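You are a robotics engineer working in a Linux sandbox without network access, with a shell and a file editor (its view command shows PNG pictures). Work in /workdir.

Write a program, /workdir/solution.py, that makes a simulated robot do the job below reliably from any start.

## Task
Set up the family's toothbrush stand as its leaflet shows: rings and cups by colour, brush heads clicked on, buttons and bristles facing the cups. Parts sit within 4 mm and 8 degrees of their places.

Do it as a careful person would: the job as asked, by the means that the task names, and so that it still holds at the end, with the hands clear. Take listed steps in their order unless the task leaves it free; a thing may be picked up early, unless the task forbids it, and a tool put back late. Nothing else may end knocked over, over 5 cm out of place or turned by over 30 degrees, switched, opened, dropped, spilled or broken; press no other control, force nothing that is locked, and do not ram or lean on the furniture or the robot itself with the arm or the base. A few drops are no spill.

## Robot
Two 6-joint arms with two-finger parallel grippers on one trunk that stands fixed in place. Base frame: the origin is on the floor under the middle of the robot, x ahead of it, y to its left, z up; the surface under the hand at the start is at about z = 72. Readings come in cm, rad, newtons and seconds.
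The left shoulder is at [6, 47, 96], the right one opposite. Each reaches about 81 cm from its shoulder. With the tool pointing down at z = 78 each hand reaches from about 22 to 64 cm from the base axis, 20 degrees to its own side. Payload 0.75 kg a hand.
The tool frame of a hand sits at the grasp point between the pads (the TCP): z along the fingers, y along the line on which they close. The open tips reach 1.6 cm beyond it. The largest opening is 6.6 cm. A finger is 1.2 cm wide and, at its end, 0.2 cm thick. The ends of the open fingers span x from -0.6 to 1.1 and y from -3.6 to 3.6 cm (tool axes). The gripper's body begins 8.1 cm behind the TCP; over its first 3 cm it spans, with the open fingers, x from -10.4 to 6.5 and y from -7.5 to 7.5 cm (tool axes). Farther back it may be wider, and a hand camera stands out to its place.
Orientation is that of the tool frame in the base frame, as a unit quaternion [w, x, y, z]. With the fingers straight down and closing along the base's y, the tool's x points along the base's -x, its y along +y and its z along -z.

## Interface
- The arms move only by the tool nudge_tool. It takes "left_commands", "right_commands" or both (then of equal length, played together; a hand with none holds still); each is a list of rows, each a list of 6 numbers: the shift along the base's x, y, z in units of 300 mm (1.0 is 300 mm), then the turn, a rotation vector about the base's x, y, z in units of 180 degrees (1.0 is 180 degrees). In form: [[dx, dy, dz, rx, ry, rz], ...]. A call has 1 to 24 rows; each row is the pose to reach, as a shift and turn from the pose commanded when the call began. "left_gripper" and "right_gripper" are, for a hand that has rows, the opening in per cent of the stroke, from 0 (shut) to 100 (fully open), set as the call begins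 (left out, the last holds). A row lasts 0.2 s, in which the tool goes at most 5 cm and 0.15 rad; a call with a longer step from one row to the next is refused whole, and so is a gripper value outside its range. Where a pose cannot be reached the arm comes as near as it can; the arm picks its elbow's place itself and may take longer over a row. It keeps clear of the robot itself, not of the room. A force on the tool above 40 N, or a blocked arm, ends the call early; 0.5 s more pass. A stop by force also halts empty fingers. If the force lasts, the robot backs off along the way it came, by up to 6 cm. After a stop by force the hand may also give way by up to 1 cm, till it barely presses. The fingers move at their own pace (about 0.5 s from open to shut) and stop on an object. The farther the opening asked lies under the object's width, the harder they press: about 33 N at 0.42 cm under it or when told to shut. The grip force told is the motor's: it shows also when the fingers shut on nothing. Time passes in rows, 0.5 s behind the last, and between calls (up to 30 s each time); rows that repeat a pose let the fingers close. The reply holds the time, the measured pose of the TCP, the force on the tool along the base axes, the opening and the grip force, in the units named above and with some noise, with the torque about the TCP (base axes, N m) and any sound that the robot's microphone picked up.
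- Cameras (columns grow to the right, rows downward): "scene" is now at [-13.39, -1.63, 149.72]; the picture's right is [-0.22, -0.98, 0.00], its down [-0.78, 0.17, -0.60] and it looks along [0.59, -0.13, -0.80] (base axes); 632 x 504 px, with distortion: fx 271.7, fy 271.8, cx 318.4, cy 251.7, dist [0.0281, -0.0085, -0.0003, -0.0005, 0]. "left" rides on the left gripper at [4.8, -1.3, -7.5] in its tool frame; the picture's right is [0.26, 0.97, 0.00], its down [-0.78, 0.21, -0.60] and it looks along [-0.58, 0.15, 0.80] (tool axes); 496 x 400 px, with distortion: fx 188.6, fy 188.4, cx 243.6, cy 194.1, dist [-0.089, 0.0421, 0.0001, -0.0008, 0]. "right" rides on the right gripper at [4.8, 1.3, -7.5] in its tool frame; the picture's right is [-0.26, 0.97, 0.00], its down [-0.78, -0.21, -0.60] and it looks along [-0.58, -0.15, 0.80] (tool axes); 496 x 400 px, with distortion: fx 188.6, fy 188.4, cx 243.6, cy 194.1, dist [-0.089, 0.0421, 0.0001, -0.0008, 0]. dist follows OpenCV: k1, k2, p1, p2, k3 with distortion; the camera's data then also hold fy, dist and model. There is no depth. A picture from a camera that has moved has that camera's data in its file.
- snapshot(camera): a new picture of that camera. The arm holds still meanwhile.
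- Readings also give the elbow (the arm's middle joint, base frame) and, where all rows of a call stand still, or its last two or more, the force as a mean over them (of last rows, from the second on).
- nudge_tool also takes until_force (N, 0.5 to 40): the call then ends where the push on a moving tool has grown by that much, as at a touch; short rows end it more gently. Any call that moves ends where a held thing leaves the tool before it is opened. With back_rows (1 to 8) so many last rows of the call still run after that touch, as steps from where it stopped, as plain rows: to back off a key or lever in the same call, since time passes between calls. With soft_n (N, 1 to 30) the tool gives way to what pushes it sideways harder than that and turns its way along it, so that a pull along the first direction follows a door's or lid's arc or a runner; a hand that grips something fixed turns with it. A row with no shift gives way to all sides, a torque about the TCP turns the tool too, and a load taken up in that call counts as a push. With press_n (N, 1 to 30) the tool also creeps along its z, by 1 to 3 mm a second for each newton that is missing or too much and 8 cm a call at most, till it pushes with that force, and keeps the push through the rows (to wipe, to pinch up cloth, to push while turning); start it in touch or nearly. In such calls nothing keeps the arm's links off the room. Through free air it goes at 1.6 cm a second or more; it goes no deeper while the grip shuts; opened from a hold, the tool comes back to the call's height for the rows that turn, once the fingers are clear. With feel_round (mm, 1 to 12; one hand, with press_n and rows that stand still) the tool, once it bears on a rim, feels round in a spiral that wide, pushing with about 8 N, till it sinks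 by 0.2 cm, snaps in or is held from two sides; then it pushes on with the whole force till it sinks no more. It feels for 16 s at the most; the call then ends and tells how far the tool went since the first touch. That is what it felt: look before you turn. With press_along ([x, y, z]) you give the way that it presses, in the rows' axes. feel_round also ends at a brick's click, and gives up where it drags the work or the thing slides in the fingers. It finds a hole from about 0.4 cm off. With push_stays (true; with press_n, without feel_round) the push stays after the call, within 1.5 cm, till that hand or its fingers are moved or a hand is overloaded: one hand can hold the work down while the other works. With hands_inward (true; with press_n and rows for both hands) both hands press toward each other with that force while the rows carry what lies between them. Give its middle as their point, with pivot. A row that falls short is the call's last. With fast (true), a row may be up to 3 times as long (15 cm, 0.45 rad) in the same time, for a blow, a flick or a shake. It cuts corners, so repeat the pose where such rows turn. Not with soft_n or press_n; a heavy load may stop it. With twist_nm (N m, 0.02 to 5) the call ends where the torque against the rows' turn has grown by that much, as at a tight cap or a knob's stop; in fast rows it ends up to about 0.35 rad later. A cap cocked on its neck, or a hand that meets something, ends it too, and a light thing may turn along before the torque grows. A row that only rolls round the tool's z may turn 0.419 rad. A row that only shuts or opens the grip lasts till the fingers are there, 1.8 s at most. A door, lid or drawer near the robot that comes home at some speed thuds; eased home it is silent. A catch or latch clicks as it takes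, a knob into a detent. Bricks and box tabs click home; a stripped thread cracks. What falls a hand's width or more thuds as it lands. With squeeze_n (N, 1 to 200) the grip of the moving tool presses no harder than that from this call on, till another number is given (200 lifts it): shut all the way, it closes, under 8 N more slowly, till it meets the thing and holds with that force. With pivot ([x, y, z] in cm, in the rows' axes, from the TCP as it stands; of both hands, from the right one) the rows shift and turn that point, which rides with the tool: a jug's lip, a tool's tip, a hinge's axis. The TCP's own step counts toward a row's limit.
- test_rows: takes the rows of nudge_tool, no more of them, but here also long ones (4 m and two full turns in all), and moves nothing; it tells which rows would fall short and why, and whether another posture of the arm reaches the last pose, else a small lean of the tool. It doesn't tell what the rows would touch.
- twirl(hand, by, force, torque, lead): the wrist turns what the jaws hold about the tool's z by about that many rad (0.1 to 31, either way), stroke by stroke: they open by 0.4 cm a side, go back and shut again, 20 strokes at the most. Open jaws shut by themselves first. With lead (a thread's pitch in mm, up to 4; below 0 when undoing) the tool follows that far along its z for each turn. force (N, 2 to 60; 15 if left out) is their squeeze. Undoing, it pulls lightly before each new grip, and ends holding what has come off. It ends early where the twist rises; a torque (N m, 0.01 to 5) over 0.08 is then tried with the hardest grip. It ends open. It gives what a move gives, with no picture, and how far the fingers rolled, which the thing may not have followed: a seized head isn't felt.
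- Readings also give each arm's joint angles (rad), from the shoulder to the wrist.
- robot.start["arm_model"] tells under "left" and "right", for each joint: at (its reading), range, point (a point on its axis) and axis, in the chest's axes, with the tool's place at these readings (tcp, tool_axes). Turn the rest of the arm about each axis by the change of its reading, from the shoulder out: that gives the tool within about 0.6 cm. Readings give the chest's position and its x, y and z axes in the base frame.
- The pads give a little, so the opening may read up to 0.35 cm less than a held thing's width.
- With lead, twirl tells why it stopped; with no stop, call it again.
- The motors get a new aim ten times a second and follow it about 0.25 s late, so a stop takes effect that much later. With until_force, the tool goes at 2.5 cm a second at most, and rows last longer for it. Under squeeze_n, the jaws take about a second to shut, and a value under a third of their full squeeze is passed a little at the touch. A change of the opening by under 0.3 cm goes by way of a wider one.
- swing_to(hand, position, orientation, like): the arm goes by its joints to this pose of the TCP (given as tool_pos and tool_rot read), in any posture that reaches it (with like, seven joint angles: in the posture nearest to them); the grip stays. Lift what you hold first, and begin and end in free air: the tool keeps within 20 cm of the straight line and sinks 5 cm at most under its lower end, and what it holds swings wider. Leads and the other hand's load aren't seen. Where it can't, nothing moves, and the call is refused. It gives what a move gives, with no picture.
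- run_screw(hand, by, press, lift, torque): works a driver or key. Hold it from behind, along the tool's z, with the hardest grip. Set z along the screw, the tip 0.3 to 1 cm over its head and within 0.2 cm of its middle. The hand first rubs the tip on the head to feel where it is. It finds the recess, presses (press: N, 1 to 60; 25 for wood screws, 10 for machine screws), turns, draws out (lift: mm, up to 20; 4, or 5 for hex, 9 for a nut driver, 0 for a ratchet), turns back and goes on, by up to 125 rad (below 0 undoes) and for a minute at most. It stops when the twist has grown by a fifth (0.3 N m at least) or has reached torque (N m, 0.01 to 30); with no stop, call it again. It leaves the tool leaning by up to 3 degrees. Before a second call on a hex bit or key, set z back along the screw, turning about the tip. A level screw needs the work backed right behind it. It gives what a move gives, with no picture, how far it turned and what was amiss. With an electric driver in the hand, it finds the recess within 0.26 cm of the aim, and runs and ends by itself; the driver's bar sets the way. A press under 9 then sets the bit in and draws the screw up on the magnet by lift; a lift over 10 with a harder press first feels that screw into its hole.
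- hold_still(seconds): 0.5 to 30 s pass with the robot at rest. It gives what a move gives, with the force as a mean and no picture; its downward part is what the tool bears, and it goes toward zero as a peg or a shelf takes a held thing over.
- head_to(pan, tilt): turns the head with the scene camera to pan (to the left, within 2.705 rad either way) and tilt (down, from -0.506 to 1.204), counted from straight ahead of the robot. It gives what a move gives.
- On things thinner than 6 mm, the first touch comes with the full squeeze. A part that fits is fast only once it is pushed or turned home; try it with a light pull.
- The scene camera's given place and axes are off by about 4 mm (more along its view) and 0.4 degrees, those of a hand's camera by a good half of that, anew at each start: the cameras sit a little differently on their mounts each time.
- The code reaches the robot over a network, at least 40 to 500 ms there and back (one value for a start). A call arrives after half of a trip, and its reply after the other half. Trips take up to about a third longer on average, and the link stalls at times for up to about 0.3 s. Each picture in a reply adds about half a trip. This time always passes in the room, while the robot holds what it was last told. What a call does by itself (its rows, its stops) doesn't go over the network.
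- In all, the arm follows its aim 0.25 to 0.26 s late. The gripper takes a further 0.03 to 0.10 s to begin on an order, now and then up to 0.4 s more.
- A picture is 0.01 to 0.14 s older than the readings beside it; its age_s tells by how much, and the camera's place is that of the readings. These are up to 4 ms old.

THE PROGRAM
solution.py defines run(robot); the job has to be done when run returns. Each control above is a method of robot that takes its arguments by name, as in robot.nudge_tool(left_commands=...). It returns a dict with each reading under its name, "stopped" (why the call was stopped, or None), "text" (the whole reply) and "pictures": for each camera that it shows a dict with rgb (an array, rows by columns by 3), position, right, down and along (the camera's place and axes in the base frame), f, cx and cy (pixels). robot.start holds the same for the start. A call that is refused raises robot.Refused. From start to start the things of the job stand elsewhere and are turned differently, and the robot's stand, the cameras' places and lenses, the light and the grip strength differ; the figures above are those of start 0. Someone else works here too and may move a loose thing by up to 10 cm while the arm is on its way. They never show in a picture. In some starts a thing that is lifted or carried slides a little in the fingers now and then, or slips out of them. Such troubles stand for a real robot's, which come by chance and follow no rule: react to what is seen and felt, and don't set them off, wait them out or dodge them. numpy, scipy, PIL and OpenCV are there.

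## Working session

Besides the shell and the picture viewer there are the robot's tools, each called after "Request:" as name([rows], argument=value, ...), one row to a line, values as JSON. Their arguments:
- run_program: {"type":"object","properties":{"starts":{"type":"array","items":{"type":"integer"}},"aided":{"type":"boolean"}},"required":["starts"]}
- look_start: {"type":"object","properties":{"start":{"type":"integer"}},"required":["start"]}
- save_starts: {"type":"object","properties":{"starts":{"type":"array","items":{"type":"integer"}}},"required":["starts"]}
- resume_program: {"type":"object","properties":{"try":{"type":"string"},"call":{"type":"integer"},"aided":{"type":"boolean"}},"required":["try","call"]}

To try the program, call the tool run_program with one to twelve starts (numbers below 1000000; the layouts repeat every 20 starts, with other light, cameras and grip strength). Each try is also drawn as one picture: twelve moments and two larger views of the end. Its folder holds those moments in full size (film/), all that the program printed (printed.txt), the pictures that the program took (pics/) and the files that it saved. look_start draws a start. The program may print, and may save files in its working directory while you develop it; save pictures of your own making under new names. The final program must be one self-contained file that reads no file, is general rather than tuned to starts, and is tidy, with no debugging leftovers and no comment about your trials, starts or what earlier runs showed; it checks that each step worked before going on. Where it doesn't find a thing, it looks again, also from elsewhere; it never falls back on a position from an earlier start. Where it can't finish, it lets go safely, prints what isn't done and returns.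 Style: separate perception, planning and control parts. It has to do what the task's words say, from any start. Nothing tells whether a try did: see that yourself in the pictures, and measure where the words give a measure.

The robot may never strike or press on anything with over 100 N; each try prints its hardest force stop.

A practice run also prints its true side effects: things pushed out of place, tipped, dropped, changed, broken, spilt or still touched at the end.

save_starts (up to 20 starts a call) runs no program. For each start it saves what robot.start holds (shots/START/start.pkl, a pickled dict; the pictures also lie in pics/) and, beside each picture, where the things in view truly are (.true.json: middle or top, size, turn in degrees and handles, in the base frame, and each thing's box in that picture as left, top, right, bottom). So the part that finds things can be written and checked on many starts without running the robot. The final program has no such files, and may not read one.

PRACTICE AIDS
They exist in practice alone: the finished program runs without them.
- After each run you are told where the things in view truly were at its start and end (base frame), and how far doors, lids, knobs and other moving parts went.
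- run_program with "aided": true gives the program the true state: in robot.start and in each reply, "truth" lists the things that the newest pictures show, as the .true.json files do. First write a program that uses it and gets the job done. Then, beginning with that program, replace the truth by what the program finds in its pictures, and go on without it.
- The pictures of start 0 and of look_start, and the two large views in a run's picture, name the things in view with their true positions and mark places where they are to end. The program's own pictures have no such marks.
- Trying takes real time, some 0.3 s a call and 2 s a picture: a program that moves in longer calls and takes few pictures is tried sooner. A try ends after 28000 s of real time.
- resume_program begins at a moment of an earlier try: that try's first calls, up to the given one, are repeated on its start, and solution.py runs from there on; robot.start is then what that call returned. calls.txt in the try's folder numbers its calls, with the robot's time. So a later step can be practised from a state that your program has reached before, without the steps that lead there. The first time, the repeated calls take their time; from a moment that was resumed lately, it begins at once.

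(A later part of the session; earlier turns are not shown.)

Request:
run_program(starts=[114,111,105,100,103,104,108,109,115,119], aided=true)

```text
start 114: the program ran to its end; ended at 1794 s after 950 calls; force stops 0; side effects: none; picture: runs/022_start114/film.png
truly, at the start (base frame, cm): toothbrush handle middle [57.5, 27.0, 80.1], turned -65.0 degrees; blue name ring middle [25.8, 5.9, 72.4], turned 81.0 degrees; blue rinsing cup middle [41.5, -15.5, 76.8], turned 125.0 degrees; toothbrush handle middle [57.5, -15.5, 80.1], turned -130.0 degrees; pink name ring middle [26.4, 17.3, 72.4], turned -145.0 degrees; pink rinsing cup middle [32.5, 23.5, 76.8], turned -90.0 degrees; toothbrush handle middle [52.0, 32.2, 80.1], turned -105.0 degrees; green name ring middle [34.7, -2.2, 73.3], turned 174.0 degrees; green rinsing cup middle [42.0, 27.9, 76.8], turned -33.0 degrees; toothbrush handle middle [52.0, -20.2, 80.1], turned -35.0 degrees; yellow name ring middle [33.2, 10.8, 73.3], turned -177.0 degrees; yellow rinsing cup middle [32.7, -9.4, 76.8], turned 175.0 degrees; orange toothpaste tube middle [71.5, -19.8, 73.0], turned 89.0 degrees; brush head middle [38.3, 16.6, 76.7], turned -120.0 degrees; brush head middle [38.3, 9.4, 76.7], turned -70.0 degrees; brush head middle [38.4, 2.3, 76.7], turned -40.0 degrees
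truly, at the end (base frame, cm): toothbrush handle middle [57.1, 11.3, 80.7], turned -91.0 degrees; blue name ring middle [57.2, 18.3, 85.7], turned -160.0 degrees; blue rinsing cup middle [50.9, 18.2, 77.4], turned 125.0 degrees; toothbrush handle middle [57.1, 0.8, 80.7], turned -91.0 degrees; pink name ring middle [57.1, 11.3, 85.7], turned 114.0 degrees; pink rinsing cup middle [50.8, 11.2, 77.4], turned -160.0 degrees; toothbrush handle middle [57.1, 18.3, 80.7], turned -90.0 degrees; green name ring middle [57.2, 0.8, 85.7], turned 144.0 degrees; green rinsing cup middle [50.9, 0.7, 77.4], turned 87.0 degrees; toothbrush handle middle [57.0, -6.3, 80.7], turned -89.0 degrees; yellow name ring middle [57.0, -6.3, 85.7], turned -174.0 degrees; yellow rinsing cup middle [51.0, -6.3, 77.4], turned -85.0 degrees; orange toothpaste tube middle [57.1, 5.9, 79.8], turned 91.0 degrees; brush head middle [56.9, 18.3, 90.0], turned -92.0 degrees; brush head middle [56.9, 11.3, 90.0], turned -92.0 degrees; brush head middle [56.9, 0.8, 90.0], turned -92.0 degrees

start 111: the program ran to its end; ended at 1954 s after 1033 calls; force stops 0; side effects: none; picture: runs/022_start111/film.png
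truly, at the start (base frame, cm): toothbrush handle middle [57.5, 32.0, 80.1], turned -65.0 degrees; blue name ring middle [34.1, 6.7, 73.3], turned -26.0 degrees; blue rinsing cup middle [45.3, -24.9, 74.6], turned 158.0 degrees; toothbrush handle middle [57.5, -10.5, 80.1], turned -130.0 degrees; pink name ring middle [28.1, 20.7, 73.3], turned 52.0 degrees; pink rinsing cup middle [28.7, 28.9, 76.8], turned 143.0 degrees; toothbrush handle middle [52.0, 37.2, 80.1], turned -105.0 degrees; green name ring middle [34.0, 1.3, 73.3], turned 163.0 degrees; green rinsing cup middle [39.9, 34.1, 76.8], turned 5.0 degrees; toothbrush handle middle [52.0, -15.2, 80.1], turned -35.0 degrees; yellow name ring middle [26.8, 9.0, 72.4], turned 128.0 degrees; yellow rinsing cup middle [31.7, -9.3, 76.8], turned 1.0 degrees; orange toothpaste tube middle [37.5, -28.8, 78.3], turned 159.0 degrees; brush head middle [38.3, 21.6, 76.7], turned -120.0 degrees; brush head middle [38.3, 14.4, 76.7], turned -70.0 degrees; brush head middle [38.4, 7.3, 76.7], turned -40.0 degrees
truly, at the end (base frame, cm): toothbrush handle middle [57.1, 16.1, 80.7], turned -91.0 degrees; blue name ring middle [57.1, 23.4, 85.7], turned -48.0 degrees; blue rinsing cup middle [51.0, 23.4, 77.4], turned 170.0 degrees; toothbrush handle middle [57.0, 23.3, 80.7], turned -94.0 degrees; pink name ring middle [57.1, 16.1, 85.7], turned 26.0 degrees; pink rinsing cup middle [50.9, 16.1, 77.4], turned -96.0 degrees; toothbrush handle middle [57.1, 5.9, 80.7], turned -90.0 degrees; green name ring middle [57.1, 5.9, 85.7], turned 136.0 degrees; green rinsing cup middle [50.8, 5.9, 77.4], turned 125.0 degrees; toothbrush handle middle [57.0, -1.3, 80.7], turned -90.0 degrees; yellow name ring middle [57.0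, -1.3, 85.7], turned 149.0 degrees; yellow rinsing cup middle [50.9, -1.2, 77.4], turned -69.0 degrees; orange toothpaste tube middle [57.1, 11.0, 79.8], turned -92.0 degrees; brush head middle [56.8, 23.3, 90.0], turned -93.0 degrees; brush head middle [56.9, 16.1, 90.0], turned -86.0 degrees; brush head middle [56.9, 5.9, 90.0], turned -87.0 degrees

start 105: the program ran to its end; ended at 1377 s after 748 calls; force stops 0; side effects: teeth ring1 on the floor; picture: runs/022_start105/film.png
truly, at the start (base frame, cm): toothbrush handle middle [62.5, 12.0, 80.1], turned -65.0 degrees; blue name ring middle [31.6, -12.7, 72.4], turned 71.0 degrees; blue rinsing cup middle [54.0, -46.9, 75.9], turned -64.0 degrees; toothbrush handle middle [62.5, -30.5, 80.1], turned -130.0 degrees; pink name ring middle [33.6, 2.9, 73.3], turned -159.0 degrees; pink rinsing cup middle [35.3, 13.4, 76.8], turned 124.0 degrees; toothbrush handle middle [57.0, 17.2, 80.1], turned -105.0 degrees; green name ring middle [39.0, -16.1, 73.3], turned -104.0 degrees; green rinsing cup middle [46.5, 15.5, 76.8], turned -90.0 degrees; toothbrush handle middle [57.0, -35.2, 80.1], turned -35.0 degrees; yellow name ring middle [30.9, -3.5, 72.4], turned -123.0 degrees; yellow rinsing cup middle [34.7, -24.1, 76.8], turned -10.0 degrees; orange toothpaste tube middle [48.9, -30.8, 79.2], turned 107.0 degrees; brush head middle [43.3, 1.6, 76.7], turned -120.0 degrees; brush head middle [43.3, -5.6, 76.7], turned -70.0 degrees; brush head middle [43.4, -12.7, 76.7], turned -40.0 degrees
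truly, at the end (base frame, cm): toothbrush handle middle [62.2, -21.3, 80.7], turned -89.0 degrees; blue name ring middle [31.6, -12.7, 72.4], turned 71.0 degrees; blue rinsing cup middle [54.0, -46.9, 75.9], turned -64.0 degrees; toothbrush handle middle [62.2, -3.8, 80.7], turned -89.0 degrees; pink name ring middle [9.9, 39.3, 0.4], turned -101.0 degrees; pink rinsing cup middle [35.3, 13.4, 76.8], turned 124.0 degrees; toothbrush handle middle [62.1, 3.4, 80.7], turned -90.0 degrees; green name ring middle [62.1, -14.2, 85.7], turned 5.0 degrees; green rinsing cup middle [46.5, 15.5, 76.8], turned -90.0 degrees; toothbrush handle middle [62.1, -14.2, 80.7], turned -89.0 degrees; yellow name ring middle [30.9, -3.5, 72.4], turned -123.0 degrees; yellow rinsing cup middle [34.7, -24.1, 76.8], turned -10.0 degrees; orange toothpaste tube middle [48.9, -30.8, 79.2], turned 107.0 degrees; brush head middle [43.3, 1.6, 76.7], turned -120.0 degrees; brush head middle [43.3, -5.6, 76.7], turned -70.0 degrees; brush head middle [53.9, 10.3, 76.7], turned -101.0 degrees

start 100: the program ran to its end; ended at 2184 s after 1217 calls; force stops 0; side effects: none; picture: runs/022_start100/film.png
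truly, at the start (base frame, cm): toothbrush handle middle [57.5, 22.0, 80.1], turned -65.0 degrees; blue name ring middle [27.2, -0.8, 73.0], turned -31.0 degrees; blue rinsing cup middle [42.8, -25.4, 76.8], turned -102.0 degrees; toothbrush handle middle [57.5, -20.5, 80.1], turned -130.0 degrees; pink name ring middle [25.7, 8.6, 72.4], turned 111.0 degrees; pink rinsing cup middle [29.2, 19.7, 76.8], turned -80.0 degrees; toothbrush handle middle [52.0, 27.2, 80.1], turned -105.0 degrees; green name ring middle [26.7, -6.8, 72.4], turned 157.0 degrees; green rinsing cup middle [38.7, 24.5, 76.8], turned 154.0 degrees; toothbrush handle middle [52.0, -25.2, 80.1], turned -35.0 degrees; yellow name ring middle [33.9, 3.0, 73.3], turned 28.0 degrees; yellow rinsing cup middle [32.3, -13.6, 76.8], turned 99.0 degrees; orange toothpaste tube middle [39.5, -17.1, 79.2], turned -4.0 degrees; brush head middle [38.3, 11.6, 76.7], turned -120.0 degrees; brush head middle [38.3, 4.4, 76.7], turned -70.0 degrees; brush head middle [38.4, -2.7, 76.7], turned -40.0 degrees
truly, at the end (base frame, cm): toothbrush handle middle [57.1, 6.1, 80.7], turned -88.0 degrees; blue name ring middle [57.1, 13.3, 85.7], turned 143.0 degrees; blue rinsing cup middle [50.9, 13.3, 77.4], turned 90.0 degrees; toothbrush handle middle [57.2, -4.2, 80.7], turned -89.0 degrees; pink name ring middle [57.1, 6.1, 85.7], turned -101.0 degrees; pink rinsing cup middle [50.9, 6.3, 77.4], turned -139.0 degrees; toothbrush handle middle [57.1, 13.2, 80.7], turned -89.0 degrees; green name ring middle [57.2, -4.2, 85.7], turned 78.0 degrees; green rinsing cup middle [50.8, -4.3, 77.4], turned -105.0 degrees; toothbrush handle middle [57.1, -11.3, 80.7], turned -90.0 degrees; yellow name ring middle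 [57.0, -11.3, 85.7], turned 68.0 degrees; yellow rinsing cup middle [50.9, -11.2, 77.4], turned -141.0 degrees; orange toothpaste tube middle [57.2, 1.0, 79.8], turned -86.0 degrees; brush head middle [56.9, 13.2, 90.0], turned -87.0 degrees; brush head middle [56.9, 6.1, 90.0], turned -87.0 degrees; brush head middle [57.0, -4.2, 90.0], turned -87.0 degrees

start 103: the program ran to its end; ended at 1927 s after 980 calls; force stops 0; side effects: none; picture: runs/022_start103/film.png
truly, at the start (base frame, cm): toothbrush handle middle [57.5, 27.0, 80.1], turned -65.0 degrees; blue name ring middle [28.3, 3.9, 73.3], turned 24.0 degrees; blue rinsing cup middle [44.0, -18.7, 76.8], turned -84.0 degrees; toothbrush handle middle [57.5, -15.5, 80.1], turned -130.0 degrees; pink name ring middle [26.6, 18.8, 72.4], turned -128.0 degrees; pink rinsing cup middle [30.5, 27.0, 76.8], turned -46.0 degrees; toothbrush handle middle [52.0, 32.2, 80.1], turned -105.0 degrees; green name ring middle [27.0, -1.1, 72.9], turned 71.0 degrees; green rinsing cup middle [41.5, 30.5, 76.8], turned -90.0 degrees; toothbrush handle middle [52.0, -20.2, 80.1], turned -35.0 degrees; yellow name ring middle [28.6, 9.7, 73.3], turned 147.0 degrees; yellow rinsing cup middle [29.4, -11.3, 76.8], turned 122.0 degrees; orange toothpaste tube middle [45.8, -33.8, 78.3], turned -151.0 degrees; brush head middle [38.3, 16.6, 76.7], turned -120.0 degrees; brush head middle [38.3, 9.4, 76.7], turned -70.0 degrees; brush head middle [38.4, 2.3, 76.7], turned -40.0 degrees
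truly, at the end (base frame, cm): toothbrush handle middle [57.1, 11.1, 80.7], turned -91.0 degrees; blue name ring middle [57.1, 18.2, 85.7], turned 145.0 degrees; blue rinsing cup middle [51.0, 18.2, 77.4], turned -113.0 degrees; toothbrush handle middle [57.1, 18.3, 80.7], turned -93.0 degrees; pink name ring middle [57.1, 11.1, 85.7], turned 23.0 degrees; pink rinsing cup middle [50.8, 11.1, 77.4], turned -116.0 degrees; toothbrush handle middle [57.1, 0.8, 80.7], turned -86.0 degrees; green name ring middle [57.1, 0.9, 85.7], turned -140.0 degrees; green rinsing cup middle [50.9, 0.7, 77.4], turned 41.0 degrees; toothbrush handle middle [57.1, -6.3, 80.7], turned -90.0 degrees; yellow name ring middle [57.2, -6.3, 85.7], turned 110.0 degrees; yellow rinsing cup middle [51.0, -6.2, 77.4], turned 42.0 degrees; orange toothpaste tube middle [57.1, 5.9, 79.8], turned -88.0 degrees; brush head middle [56.8, 18.3, 90.0], turned -91.0 degrees; brush head middle [56.9, 11.1, 90.0], turned -91.0 degrees; brush head middle [56.9, 0.8, 90.0], turned -89.0 degrees

start 104: the program ran to its end; ended at 2052 s after 1084 calls; force stops 0; side effects: none; picture: runs/022_start104/film.png
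truly, at the start (base frame, cm): toothbrush handle middle [57.5, 22.0, 80.1], turned -65.0 degrees; blue name ring middle [28.9, -3.1, 73.3], turned -145.0 degrees; blue rinsing cup middle [41.5, -27.4, 76.8], turned 15.0 degrees; toothbrush handle middle [57.5, -20.5, 80.1], turned -130.0 degrees; pink name ring middle [26.9, 14.8, 72.9], turned 61.0 degrees; pink rinsing cup middle [31.3, 26.1, 76.8], turned -42.0 degrees; toothbrush handle middle [52.0, 27.2, 80.1], turned -105.0 degrees; green name ring middle [27.5, -10.6, 73.1], turned 26.0 degrees; green rinsing cup middle [42.8, 29.3, 76.8], turned 13.0 degrees; toothbrush handle middle [52.0, -25.2, 80.1], turned -35.0 degrees; yellow name ring middle [28.6, 5.8, 73.3], turned -89.0 degrees; yellow rinsing cup middle [33.0, -16.5, 76.8], turned -90.0 degrees; orange toothpaste tube middle [40.6, -17.4, 79.2], turned -149.0 degrees; brush head middle [38.3, 11.6, 76.7], turned -120.0 degrees; brush head middle [38.3, 4.4, 76.7], turned -70.0 degrees; brush head middle [38.4, -2.7, 76.7], turned -40.0 degrees
truly, at the end (base frame, cm): toothbrush handle middle [57.1, 6.2, 80.7], turned -91.0 degrees; blue name ring middle [57.1, 13.3, 85.7], turned -68.0 degrees; blue rinsing cup middle [50.9, 13.2, 77.4], turned 61.0 degrees; toothbrush handle middle [57.1, -4.1, 80.7], turned -91.0 degrees; pink name ring middle [57.1, 6.1, 85.7], turned -144.0 degrees; pink rinsing cup middle [50.8, 6.1, 77.4], turned -111.0 degrees; toothbrush handle middle [57.1, 13.3, 80.7], turned -94.0 degrees; green name ring middle [57.1, -4.1, 85.7], turned -154.0 degrees; green rinsing cup middle [51.0, -4.2, 77.4], turned 107.0 degrees; toothbrush handle middle [57.1, -11.3, 80.7], turned -90.0 degrees; yellow name ring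 middle [57.2, -11.2, 85.7], turned -58.0 degrees; yellow rinsing cup middle [50.9, -11.2, 77.4], turned 40.0 degrees; orange toothpaste tube middle [57.2, 1.0, 79.8], turned 91.0 degrees; brush head middle [56.8, 13.3, 90.1], turned -93.0 degrees; brush head middle [56.9, 6.2, 90.0], turned -89.0 degrees; brush head middle [56.9, -4.1, 90.0], turned -85.0 degrees

start 108: the program ran to its end; ended at 1715 s after 943 calls; force stops 0; side effects: none; picture: runs/022_start108/film.png
truly, at the start (base frame, cm): toothbrush handle middle [62.5, 27.0, 80.1], turned -65.0 degrees; blue name ring middle [32.3, -0.9, 73.0], turned 22.0 degrees; blue rinsing cup middle [52.8, -30.8, 75.9], turned 5.0 degrees; toothbrush handle middle [62.5, -15.5, 80.1], turned -130.0 degrees; pink name ring middle [32.1, 13.7, 72.9], turned -98.0 degrees; pink rinsing cup middle [34.6, 22.4, 76.8], turned -7.0 degrees; toothbrush handle middle [57.0, 32.2, 80.1], turned -105.0 degrees; green name ring middle [36.5, -3.0, 73.3], turned -90.0 degrees; green rinsing cup middle [43.7, 26.8, 76.8], turned -42.0 degrees; toothbrush handle middle [57.0, -20.2, 80.1], turned -35.0 degrees; yellow name ring middle [39.4, 7.7, 73.3], turned -110.0 degrees; yellow rinsing cup middle [38.0, -11.5, 76.8], turned -90.0 degrees; orange toothpaste tube middle [45.2, -9.7, 79.2], turned -61.0 degrees; brush head middle [43.3, 16.6, 76.7], turned -120.0 degrees; brush head middle [43.3, 9.4, 76.7], turned -70.0 degrees; brush head middle [43.4, 2.3, 76.7], turned -40.0 degrees
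truly, at the end (base frame, cm): toothbrush handle middle [62.0, 11.2, 80.7], turned -89.0 degrees; blue name ring middle [62.0, 18.3, 85.7], turned 126.0 degrees; blue rinsing cup middle [55.9, 18.3, 77.4], turned -115.0 degrees; toothbrush handle middle [62.0, 18.3, 80.7], turned -90.0 degrees; pink name ring middle [62.0, 11.1, 85.7], turned 52.0 degrees; pink rinsing cup middle [55.8, 11.2, 77.4], turned -97.0 degrees; toothbrush handle middle [62.1, 0.7, 80.7], turned -89.0 degrees; green name ring middle [62.1, 0.7, 85.7], turned -72.0 degrees; green rinsing cup middle [55.8, 0.7, 77.4], turned 37.0 degrees; toothbrush handle middle [62.1, -6.3, 80.7], turned -91.0 degrees; yellow name ring middle [62.1, -6.3, 85.7], turned -113.0 degrees; yellow rinsing cup middle [55.9, -6.3, 77.4], turned -141.0 degrees; orange toothpaste tube middle [62.0, 6.0, 79.8], turned -88.0 degrees; brush head middle [61.9, -6.3, 90.0], turned -93.0 degrees; brush head middle [61.8, 11.1, 90.0], turned -87.0 degrees; brush head middle [61.8, 0.7, 90.0], turned -92.0 degrees

start 109: the program ran to its end; ended at 2384 s after 1268 calls; force stops 0; side effects: none; picture: runs/022_start109/film.png
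truly, at the start (base frame, cm): toothbrush handle middle [62.5, 17.0, 80.1], turned -65.0 degrees; blue name ring middle [36.5, -7.0, 73.3], turned -90.0 degrees; blue rinsing cup middle [49.9, -28.9, 76.8], turned 74.0 degrees; toothbrush handle middle [62.5, -25.5, 80.1], turned -130.0 degrees; pink name ring middle [32.0, 3.5, 72.9], turned 166.0 degrees; pink rinsing cup middle [35.3, 14.3, 76.8], turned 75.0 degrees; toothbrush handle middle [57.0, 22.2, 80.1], turned -105.0 degrees; green name ring middle [36.5, -13.0, 73.3], turned -90.0 degrees; green rinsing cup middle [40.8, 24.3, 76.8], turned -88.0 degrees; toothbrush handle middle [57.0, -30.2, 80.1], turned -35.0 degrees; yellow name ring middle [32.5, -2.8, 73.0], turned 156.0 degrees; yellow rinsing cup middle [35.5, -19.4, 76.8], turned -174.0 degrees; orange toothpaste tube middle [34.3, -31.1, 79.2], turned -16.0 degrees; brush head middle [43.3, 6.6, 76.7], turned -120.0 degrees; brush head middle [43.3, -0.6, 76.7], turned -70.0 degrees; brush head middle [43.4, -7.7, 76.7], turned -40.0 degrees
truly, at the end (base frame, cm): toothbrush handle middle [62.1, 8.4, 80.7], turned -90.0 degrees; blue name ring middle [62.1, 8.3, 85.7], turned -99.0 degrees; blue rinsing cup middle [55.9, 8.4, 77.4], turned 15.0 degrees; toothbrush handle middle [62.1, -9.1, 80.7], turned -88.0 degrees; pink name ring middle [62.0, 1.2, 85.7], turned -52.0 degrees; pink rinsing cup middle [55.9, 1.2, 77.4], turned 17.0 degrees; toothbrush handle middle [62.1, 1.2, 80.7], turned -89.0 degrees; green name ring middle [62.1, -9.1, 85.7], turned 141.0 degrees; green rinsing cup middle [55.8, -9.1, 77.4], turned -29.0 degrees; toothbrush handle middle [61.9, -16.3, 80.7], turned -93.0 degrees; yellow name ring middle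 [61.9, -16.3, 85.7], turned 46.0 degrees; yellow rinsing cup middle [55.8, -16.1, 77.4], turned -45.0 degrees; orange toothpaste tube middle [47.3, -19.6, 79.2], turned 70.0 degrees; brush head middle [61.8, -9.1, 90.0], turned -92.0 degrees; brush head middle [61.8, 1.2, 90.0], turned -89.0 degrees; brush head middle [61.9, 8.4, 90.0], turned -91.0 degrees

start 115: the program ran to its end; ended at 1974 s after 1130 calls; force stops 0; side effects: none; picture: runs/022_start115/film.png
truly, at the start (base frame, cm): toothbrush handle middle [62.5, 27.0, 80.1], turned -65.0 degrees; blue name ring middle [33.3, 1.0, 73.3], turned 180.0 degrees; blue rinsing cup middle [46.1, -21.2, 76.8], turned 97.0 degrees; toothbrush handle middle [62.5, -15.5, 80.1], turned -130.0 degrees; pink name ring middle [31.6, 11.5, 72.4], turned 65.0 degrees; pink rinsing cup middle [38.9, 27.1, 76.8], turned 176.0 degrees; toothbrush handle middle [57.0, 32.2, 80.1], turned -105.0 degrees; green name ring middle [36.5, -3.0, 73.3], turned -90.0 degrees; green rinsing cup middle [46.5, 30.5, 76.8], turned -90.0 degrees; toothbrush handle middle [57.0, -20.2, 80.1], turned -35.0 degrees; yellow name ring middle [32.2, 6.1, 73.0], turned 76.0 degrees; yellow rinsing cup middle [35.3, -9.2, 76.8], turned 103.0 degrees; orange toothpaste tube middle [47.2, -33.2, 78.3], turned 162.0 degrees; brush head middle [43.3, 16.6, 76.7], turned -120.0 degrees; brush head middle [43.3, 9.4, 76.7], turned -70.0 degrees; brush head middle [43.4, 2.3, 76.7], turned -40.0 degrees
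truly, at the end (base frame, cm): toothbrush handle middle [62.0, 11.1, 80.7], turned -91.0 degrees; blue name ring middle [62.0, 18.3, 85.7], turned -70.0 degrees; blue rinsing cup middle [55.8, 18.2, 77.4], turned 98.0 degrees; toothbrush handle middle [62.0, 18.3, 80.7], turned -92.0 degrees; pink name ring middle [62.0, 11.1, 85.7], turned 36.0 degrees; pink rinsing cup middle [55.9, 11.1, 77.4], turned 96.0 degrees; toothbrush handle middle [62.1, 0.8, 80.7], turned -89.0 degrees; green name ring middle [62.2, 0.8, 85.7], turned -111.0 degrees; green rinsing cup middle [56.0, 0.8, 77.4], turned -20.0 degrees; toothbrush handle middle [62.1, -6.2, 80.7], turned -90.0 degrees; yellow name ring middle [62.1, -6.2, 85.7], turned -46.0 degrees; yellow rinsing cup middle [55.8, -6.2, 77.4], turned -166.0 degrees; orange toothpaste tube middle [62.0, 6.0, 79.8], turned 91.0 degrees; brush head middle [61.8, 18.3, 90.0], turned -91.0 degrees; brush head middle [61.8, 11.1, 90.0], turned -88.0 degrees; brush head middle [61.9, 0.8, 90.0], turned -89.0 degrees

start 119: the program ran to its end; ended at 2372 s after 1268 calls; force stops 0; side effects: none; picture: runs/022_start119/film.png
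truly, at the start (base frame, cm): toothbrush handle middle [57.5, 27.0, 80.1], turned -65.0 degrees; blue name ring middle [31.5, 3.0, 73.3], turned -90.0 degrees; blue rinsing cup middle [49.2, -27.9, 75.9], turned 178.0 degrees; toothbrush handle middle [57.5, -15.5, 80.1], turned -130.0 degrees; pink name ring middle [31.7, 12.7, 73.3], turned 9.0 degrees; pink rinsing cup middle [33.3, 28.2, 76.8], turned 119.0 degrees; toothbrush handle middle [52.0, 32.2, 80.1], turned -105.0 degrees; green name ring middle [33.6, -3.9, 73.3], turned 59.0 degrees; green rinsing cup middle [41.5, 30.5, 76.8], turned -90.0 degrees; toothbrush handle middle [52.0, -20.2, 80.1], turned -35.0 degrees; yellow name ring middle [27.6, 7.2, 73.1], turned 111.0 degrees; yellow rinsing cup middle [33.0, -11.5, 76.8], turned -90.0 degrees; orange toothpaste tube middle [33.7, -28.6, 78.3], turned -33.0 degrees; brush head middle [38.3, 16.6, 76.7], turned -120.0 degrees; brush head middle [38.3, 9.4, 76.7], turned -70.0 degrees; brush head middle [38.4, 2.3, 76.7], turned -40.0 degrees
truly, at the end (base frame, cm): toothbrush handle middle [57.1, 11.2, 80.7], turned -91.0 degrees; blue name ring middle [57.2, 18.3, 85.7], turned -75.0 degrees; blue rinsing cup middle [51.0, 18.2, 77.4], turned 18.0 degrees; toothbrush handle middle [57.1, 18.3, 80.7], turned -92.0 degrees; pink name ring middle [57.1, 11.1, 85.7], turned -75.0 degrees; pink rinsing cup middle [50.9, 11.2, 77.4], turned 49.0 degrees; toothbrush handle middle [57.1, 0.9, 80.7], turned -86.0 degrees; green name ring middle [57.1, 1.0, 85.7], turned 50.0 degrees; green rinsing cup middle [51.0, 0.7, 77.4], turned -179.0 degrees; toothbrush handle middle [57.2, -6.3, 80.7], turned -90.0 degrees; yellow name ring middle [57.2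, -6.3, 85.7], turned 34.0 degrees; yellow rinsing cup middle [50.8, -6.2, 77.4], turned 10.0 degrees; orange toothpaste tube middle [57.2, 6.1, 79.8], turned 90.0 degrees; brush head middle [56.9, 18.3, 90.0], turned -89.0 degrees; brush head middle [56.9, 11.2, 90.0], turned -91.0 degrees; brush head middle [56.9, 0.9, 90.0], turned -86.0 degrees
```

```bash
cd /workdir
for d in runs/022_start*; do echo "== $d"; grep -h "Setback\|Not done\|set up\|MEMORY\|Error" -A1 $d/log.txt | grep -v "^--" | tr '\n' ' ' | cut -c1-1500; echo; done
```

```text
== runs/022_start100
Setback: the handle doesn't go into its place.    at 349.4 235 Setback: the green ring has moved.    at 610.2 376 Setback: the green ring wasn't gripped.    at 635.4 389 Setback: the head has moved.    at 1466.6 837 Setback: the pink cup isn't seen where it was.    at 1777.7 999 The stand is set up. MEMORY ['336260', '168656'] 

== runs/022_start103
The stand is set up. MEMORY ['306616', '170680'] 

== runs/022_start104
Setback: the orange tube isn't seen where it was put.    at 1378.2 745 Setback: the blue cup isn't seen where it was put.    at 1819.7 965 The stand is set up. MEMORY ['306980', '181076'] 

== runs/022_start105
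Setback: the handle doesn't go into its place.    at 518.0 291 Setback: the pink ring wasn't gripped.    at 614.7 342 Setback: a ring isn't found.    at 684.1 384 Setback: a ring isn't found.    at 750.1 422 Setback: a ring isn't found.    at 815.4 460 Setback: the green ring has moved.    at 952.4 521 Setback: the arm was stopped: stopped in row 8 (right hand): the held thing left the tool; the commanded pose is now the measured one.    at 1056.5 583 Setback: no grasp is found for the blue ring.    at 1153.2 633 Setback: no grasp is found for the blue ring.    at 1228.6 673 Setback: no grasp is found for the blue ring.    at 1302.1 711 Setback: no grasp is found for the blue ring.    at 1375.6 749     raise RuntimeError("dev cap") RuntimeError: dev cap  MEMORY ['339896', '234972'] 

== runs/022_start108
The stand is set up. MEMORY ['306304', '168152'] 

== runs/022_start109
Setback: the green ring wasn't gripped.    at 498.1 282 Setback: the orange tube wasn't gripped.    at 1575.5 870 Not done: the tube. MEMORY ['317668', '203192'] 

== runs/022_start111
Setback: the yellow ring wasn't gripped.    at 743.2 399 The stand is set up. MEMORY ['312288', '172068'] 

== runs/022_start114
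The stand is set up. MEMORY ['307000', '176872'] 

== runs/022_start115
Setback: the handle slid down to its neck.    at 167.8 105 Setback: the blue ring doesn't go into its place.    at 847.2 502 The stand is set up. MEMORY ['325500', '298008'] 

== runs/022_start119
Setback: the handle doesn't go into its place.    at 599.0 344 Setback: the handle can't be brought over its place.    at 633.9 364 Setback: the blue ring isn't seen where it was.    at 1040.3 602 The stand is set up. MEMORY ['321720', '293788'] 
```

```bash
cd /workdir; grep -v "again\|cand" runs/022_start105/log.txt | awk '/^pink ring/{f=1} f' | head -90 | cut -c1-200
```

```text
pink ring 1 right final 2.6 h110 t42 h40 t42 588.8 328
   seen 0.70 n 83 [ 0.11 -0.15 -0.17] lean 1.2 602.8 337
   at grasp [-1.3  0.3 -1. ]
   SOUND thud
   gripped 0.01 2.32 [-1.1  0.1 -1.2] 340
Setback: the pink ring wasn't gripped.
   at 614.7 342
Setback: a ring isn't found.
   at 684.1 384
Setback: a ring isn't found.
   at 750.1 422
Setback: a ring isn't found.
   at 815.4 460
head 2 left staged 17.0 h-40 t50 h-100 t50 815.4 460
   seen 0.54 n 65 [ 0.07 -0.09 -0.  ] lean 0.1 842.1 469
   at grasp [ 1.4 -0.7  0.6]
   gripped 1.26 1.09 [ 0.9 -0.7  0.4] 472
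   held 0.68 n 47 spread 0.08 [-0.05  0.01  0.09] [ 0.4 -1.9 -0.5] 1.27  0.68 0.68
   held 0.55 n 103 spread 0.11 [0.03 0.04 0.05] [-0.2  1.   0.2] 1.27  0.55 0.55
   staged 0.48 [ 0.09 -0.21  0.01] 885.9 488
green ring 2 right staged 6.1 h110 t2 h180 t0 885.9 488
   seen 0.77 n 81 [-0.01 -0.01  0.02] lean 0.1 907.1 498
   at grasp [ 0.3  0.4 -0.8]
   gripped 2.21 2.32 [-0.   0.1 -1. ] 502
   held 0.60 n 56 spread 0.09 [ 0.08 -0.03 -0.24] [ 0.1  1.  -0. ] 2.21  0.60 0.60
   held 0.53 n 56 spread 0.09 [ 0.02  0.   -0.04] [ 0.1  0.6 -0. ] 2.21  0.53 0.53
   staged 0.72 [-0.25 -0.23 -0.01] 935.4 512
green ring 2 right final 0.3 h-30 t35 h30 t35 935.4 512
   seen 0.80 n 83 [-0.45  0.28 -0.07] lean 0.5 952.4 521
Setback: the green ring has moved.
   at 952.4 521
green ring 2 right final 1.1 h-20 t35 h30 t35 952.4 521
   seen 0.79 n 83 [-0.02 -0.08 -0.03] lean 0.5 960.6 528
   at grasp [-0.1 -0.9 -0.7]
   gripped 2.16 2.32 [ 0.6 -0.7 -1.1] 531
   held 0.71 n 56 spread 0.07 [-0.01 -0.01  0.19] [-0.6  0.8  0.5] 2.16  0.71 0.71
   held 0.64 n 56 spread 0.07 [-0.04  0.02 -0.14] [ 0.1 -3.2 -0.1] 2.16  0.64 0.64
   goal fit 0.47 n 322 spread 0.08 [-0.38  0.04 -0.11] [array([-0.01,  0.  , -0.  ]), array([ 0.21, -0.07,  0.05])]
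   held 0.56 n 97 spread 0.03 [-0.12 -0.09  0.44] [ 0.5  2.1 -0.3] 2.16  0.56 0.56
   hover aside 0.65 above 0.01 lean 2.3 turn 0.0 992.7 543
   goal fit 0.40 n 321 spread 0.09 [-0.14  0.17  0.1 ] [array([-0., -0.,  0.]), array([-0.14,  0.22,  0.02])]
   held 0.49 n 89 spread 0.04 [ 0.02  0.07 -0.31] [-0.3 -3.5  0.2] 2.16  0.49 0.51
   hover aside 0.51 above -0.40 lean 3.2 turn 0.0 996.1 546
   goal fit 0.36 n 331 spread 0.11 [-0.51 -0.    0.32] [array([-0.01,  0.  ,  0.  ]), array([ 0.19, -0.06, -0.01])]
   held 0.46 n 84 spread 0.04 [ 0.2  -0.04 -0.12] [ 0.3  6.2 -0.1] 2.16  0.46 0.49
   hover aside 0.12 above 0.11 lean 5.9 turn 0.0 999.6 549
   goal fit 0.37 n 323 spread 0.09 [-0.18  0.15  0.2 ] [array([-0., -0.,  0.]), array([-0.09,  0.21,  0.01])]
   held 0.53 n 90 spread 0.04 [-0.21  0.02  0.17] [-0.2 -5.3  0.1] 2.16  0.53 0.53
   hover aside 0.12 above -0.09 lean 5.3 turn 0.0 1003.8 552
   goal fit 0.36 n 324 spread 0.11 [-0.09  0.2   0.08] [array([0., 0., 0.]), array([-0.13,  0.09,  0.01])]
   held 0.50 n 85 spread 0.05 [ 0.13  0.02 -0.11] [-0.2  5.1  0.1] 2.16  0.50 0.51
   hover aside 0.31 above -0.29 lean 5.6 turn 0.0 1018.8 560
   goal fit 0.38 n 316 spread 0.09 [-0.12  0.17  0.13] [array([ 0., -0.,  0.]), array([-0.15,  0.22,  0.03])]
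   held 0.53 n 86 spread 0.04 [-0.01 -0.01  0.03] [0.  0.9 0. ] 2.16  0.53 0.53
   hover aside 0.23 above -0.19 lean 0.8 turn 0.0 1022.5 563
   goal fit 0.43 n 311 spread 0.09 [-0.07  0.14 -0.31] [array([ 0.  , -0.  , -0.01]), array([-0.14,  0.07,  0.3 ])]
   held 0.58 n 96 spread 0.04 [-0.07 -0.04  0.44] [-1.   5.8  1.2] 2.16  0.58 0.57
   hover aside 0.29 above 0.26 lean 6.0 turn 0.0 1034.1 570
   goal fit 0.41 n 300 spread 0.08 [-0.22  0.11 -0.14] [array([-0.,  0., -0.]), array([ 0.05, -0.04,  0.12])]
   held 0.59 n 93 spread 0.04 [-0.01 -0.02 -0.02] [-0.1  0.6  0.1] 2.16 slid 0.51 0.59
   hover aside 0.26 above -0.29 lean 0.7 turn 0.0 1038.1 573
   goal fit 0.46 n 301 spread 0.07 [-0.21  0.05 -0.15] [array([-0.  , -0.  , -0.01]), array([-0.04,  0.26,  0.2 ])]
   held 0.57 n 94 spread 0.04 [ 0.02  0.   -0.02] [ 0.   1.5 -0. ] 2.16  0.57 0.57
   hover aside 0.15 above -0.30 lean 1.9 turn 0.0 1049.7 580
STOP stopped in row 8 (right hand): the held thing left the tool; the commanded pose is now the measured one []
Setback: the arm was stopped: stopped in row 8 (right hand): the held thing left the tool; the commanded pose is now the measured one.
   at 1056.5 583
   presence riG:5
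   goal fit 0.57 n 236 spread 0.12 [-0.05  0.03  0.09] [array([-0.05, -0.03,  0.  ]), array([0.02, 0.04, 0.06])]
   seat handle 0.54 mark 0.91 n 232 fronts 2 aside 0.21 above -0.20 lean 0.6 turn 0.9 1153.2 633
   goal fit 0.57 n 221 spread 0.14 [-0.36  0.03  0.04] [array([-0.2 ,  0.04,  0.01]), array([-0.01, -0.05,  0.02])]
   seat green ring 0.68 mark 0.00 n 132 fronts 2 aside 0.07 above -0.10 lean 1.2 turn 0.0 1153.2 633
Setback: no grasp is found for the blue ring.
   at 1153.2 633
Setback: no grasp is found for the blue ring.
   at 1228.6 673
Setback: no grasp is found for the blue ring.
   at 1302.1 711
Setback: no grasp is found for the blue ring.
   at 1375.6 749
Traceback (most recent call last):
  File "solution.py", line 2444, in attempt
    action(*arguments)
    ~~~~~~^^^^^^^^^^^^
  File "solution.py", line 2484, in advance
    self.carry(plan, parts, place, goal)
    ~~~~~~~~~~^^^^^^^^^^^^^^^^^^^^^^^^^^
  File "solution.py", line 2490, in carry
    raise Doubt(f"no grasp is found for the {parts[0]}")
<run_path>.Doubt: no grasp is found for the blue ring
```

```bash
cd /workdir; grep -v "again\|cand" runs/022_start109/log.txt | awk '/^orange tube/{f=1} f' | grep -n "" | grep -i "tube\|Setback\|grip\|seen\|at grasp" | head -40 | cut -c1-200; for s in 100 109 111; do echo == $s; grep -B5 "wasn't gripped" runs/022_start$s/log.txt | cut -c1-200; done; grep "again.*tube\|cand.*tube" runs/022_start109/log.txt | head -30
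```

```text
1:orange tube 0 right staged 31.2 h-97 t15 h-9 t15 1297.2 745
2:   seen 0.68 n 122 [-0.29 -0.1  -0.11] lean 0.3 1324.2 755
3:   at grasp [ 0.1 -0.5 -1.9]
4:   gripped 3.09 3.15 [-0.2 -0.5 -2. ] 759
8:orange tube 0 right staged 30.9 h-49 t25 h-49 t25 1360.4 772
9:   seen 0.54 n 124 [-0.1  -0.18 -0.01] lean 0.3 1393.5 784
10:   at grasp [-0.  -0.5 -1. ]
11:   gripped 3.01 3.07 [-1.2 -2.  -0.6] 787
15:orange tube 0 right staged 30.9 h-49 t25 h-49 t25 1422.0 799
16:   seen 0.55 n 124 [ 0.07 -0.08  0.01] lean 0.7 1448.7 810
17:   at grasp [-1.2 -1.5 -0.5]
18:   gripped 2.97 3.07 [-1.  -1.2 -0.6] 813
22:orange tube 0 right staged 30.8 h-49 t24 h-49 t25 1477.7 825
23:   seen 0.52 n 124 [ 0.01 -0.06 -0.04] lean 0.5 1506.1 837
24:   at grasp [-0.5 -1.9 -2.4]
25:   gripped 3.02 3.07 [-1.1 -2.3 -2.5] 841
29:orange tube 0 right staged 30.8 h-49 t24 h-49 t25 1536.3 853
30:   seen 0.51 n 124 [ 0.01 -0.03 -0.05] lean 0.8 1562.7 864
31:   at grasp [-1.4 -2.8 -3. ]
32:   gripped 5.68 3.07 [-1.4 -2.8 -3. ] 868
33:Setback: the orange tube wasn't gripped.
35:orange tube 0 right staged 32.2 h124 t25 h121 t25 1642.4 913
36:   seen 0.51 n 125 [-0.15  0.01 -0.  ] lean 0.6 1670.8 922
37:   at grasp [-0.1 -0.6 -1.5]
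38:   gripped 2.9 3.01 [-0.5 -1.5 -1.7] 926
42:orange tube 0 right staged 32.3 h91 t26 h91 t25 1703.1 938
44:   seen 0.63 n 125 [ 0.06 -0.03  0.08] lean 0.5 1736.2 949
45:   at grasp [-0.5 -0.3 -0.5]
46:   gripped 2.68 2.72 [-0.2  0.1 -0.3] 952
50:orange tube 0 right staged 32.1 h91 t25 h91 t25 1766.2 964
52:   seen 0.63 n 126 [ 0.07  0.03 -0.01] lean 0.0 1797.6 975
53:   at grasp [-1.4 -0.3 -0.3]
54:   gripped 2.68 2.72 [-0.6 -0.4 -0.4] 978
58:orange tube 0 right staged 32.1 h91 t25 h91 t25 1828.4 990
60:   seen 0.61 n 125 [ 0.03  0.02 -0.01] lean 0.0 1855.7 999
61:   at grasp [-2.1  1.3 -1.9]
62:   gripped 2.65 2.72 [-2.5  0.7 -2.3] 1003
66:orange tube 0 right staged 32.2 h91 t25 h91 t25 1887.7 1015
67:   seen 0.55 n 125 [ 0.01 -0.06  0.05] lean 0.0 1919.5 1026
68:   at grasp [-0.5 -0.  -0.9]
== 100
   at 610.2 376
green ring 2 right staged 8.3 h-150 t15 h110 t15 610.2 376
   seen 0.64 n 83 [-0.01 -0.04  0.04] lean 0.3 622.8 383
   at grasp [-1.4 -1.  -9.2]
   gripped 3.32 2.32 [-1.4 -1.  -9.2] 387
Setback: the green ring wasn't gripped.
== 109
   seat pink ring 0.54 mark 0.00 n 269 fronts 2 aside 0.03 above -0.07 lean 0.3 turn 0.0 466.9 266
green ring 2 right final 1.2 h-30 t42 h21 t42 466.9 266
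   seen 0.67 n 84 [-0.21  0.1  -0.04] lean 0.3 487.1 277
   at grasp [ 1.1 -0.7 -0.4]
   gripped 0.0 2.32 [ 0.4 -1.5 -0.6] 280
Setback: the green ring wasn't gripped.
--
   staged 0.49 [ 0.37 -0.24 -0.01] 1536.3 853
orange tube 0 right staged 30.8 h-49 t24 h-49 t25 1536.3 853
   seen 0.51 n 124 [ 0.01 -0.03 -0.05] lean 0.8 1562.7 864
   at grasp [-1.4 -2.8 -3. ]
   gripped 5.68 3.07 [-1.4 -2.8 -3. ] 868
Setback: the orange tube wasn't gripped.
== 111
   seat blue ring 0.67 mark 0.00 n 268 fronts 2 aside 0.04 above -0.01 lean 0.9 turn 0.0 709.3 384
yellow ring 3 left staged 6.6 h-170 t19 h20 t15 709.3 384
   seen 0.70 n 83 [ 0.15 -0.01  0.07] lean 4.1 730.1 393
   at grasp [-2.8 -0.4 -5.8]
   gripped 3.97 2.32 [-2.8 -0.4 -5.8] 397
Setback: the yellow ring wasn't gripped.
  cand orange tube 0.47 sup 0.53 mark 0.00 n 870 lean 1 [ 34.6 -30.8  73. ]
  again orange tube False 0.52 mark 0.00 n 834
  again orange tube False 0.60 mark 0.00 n 866
```

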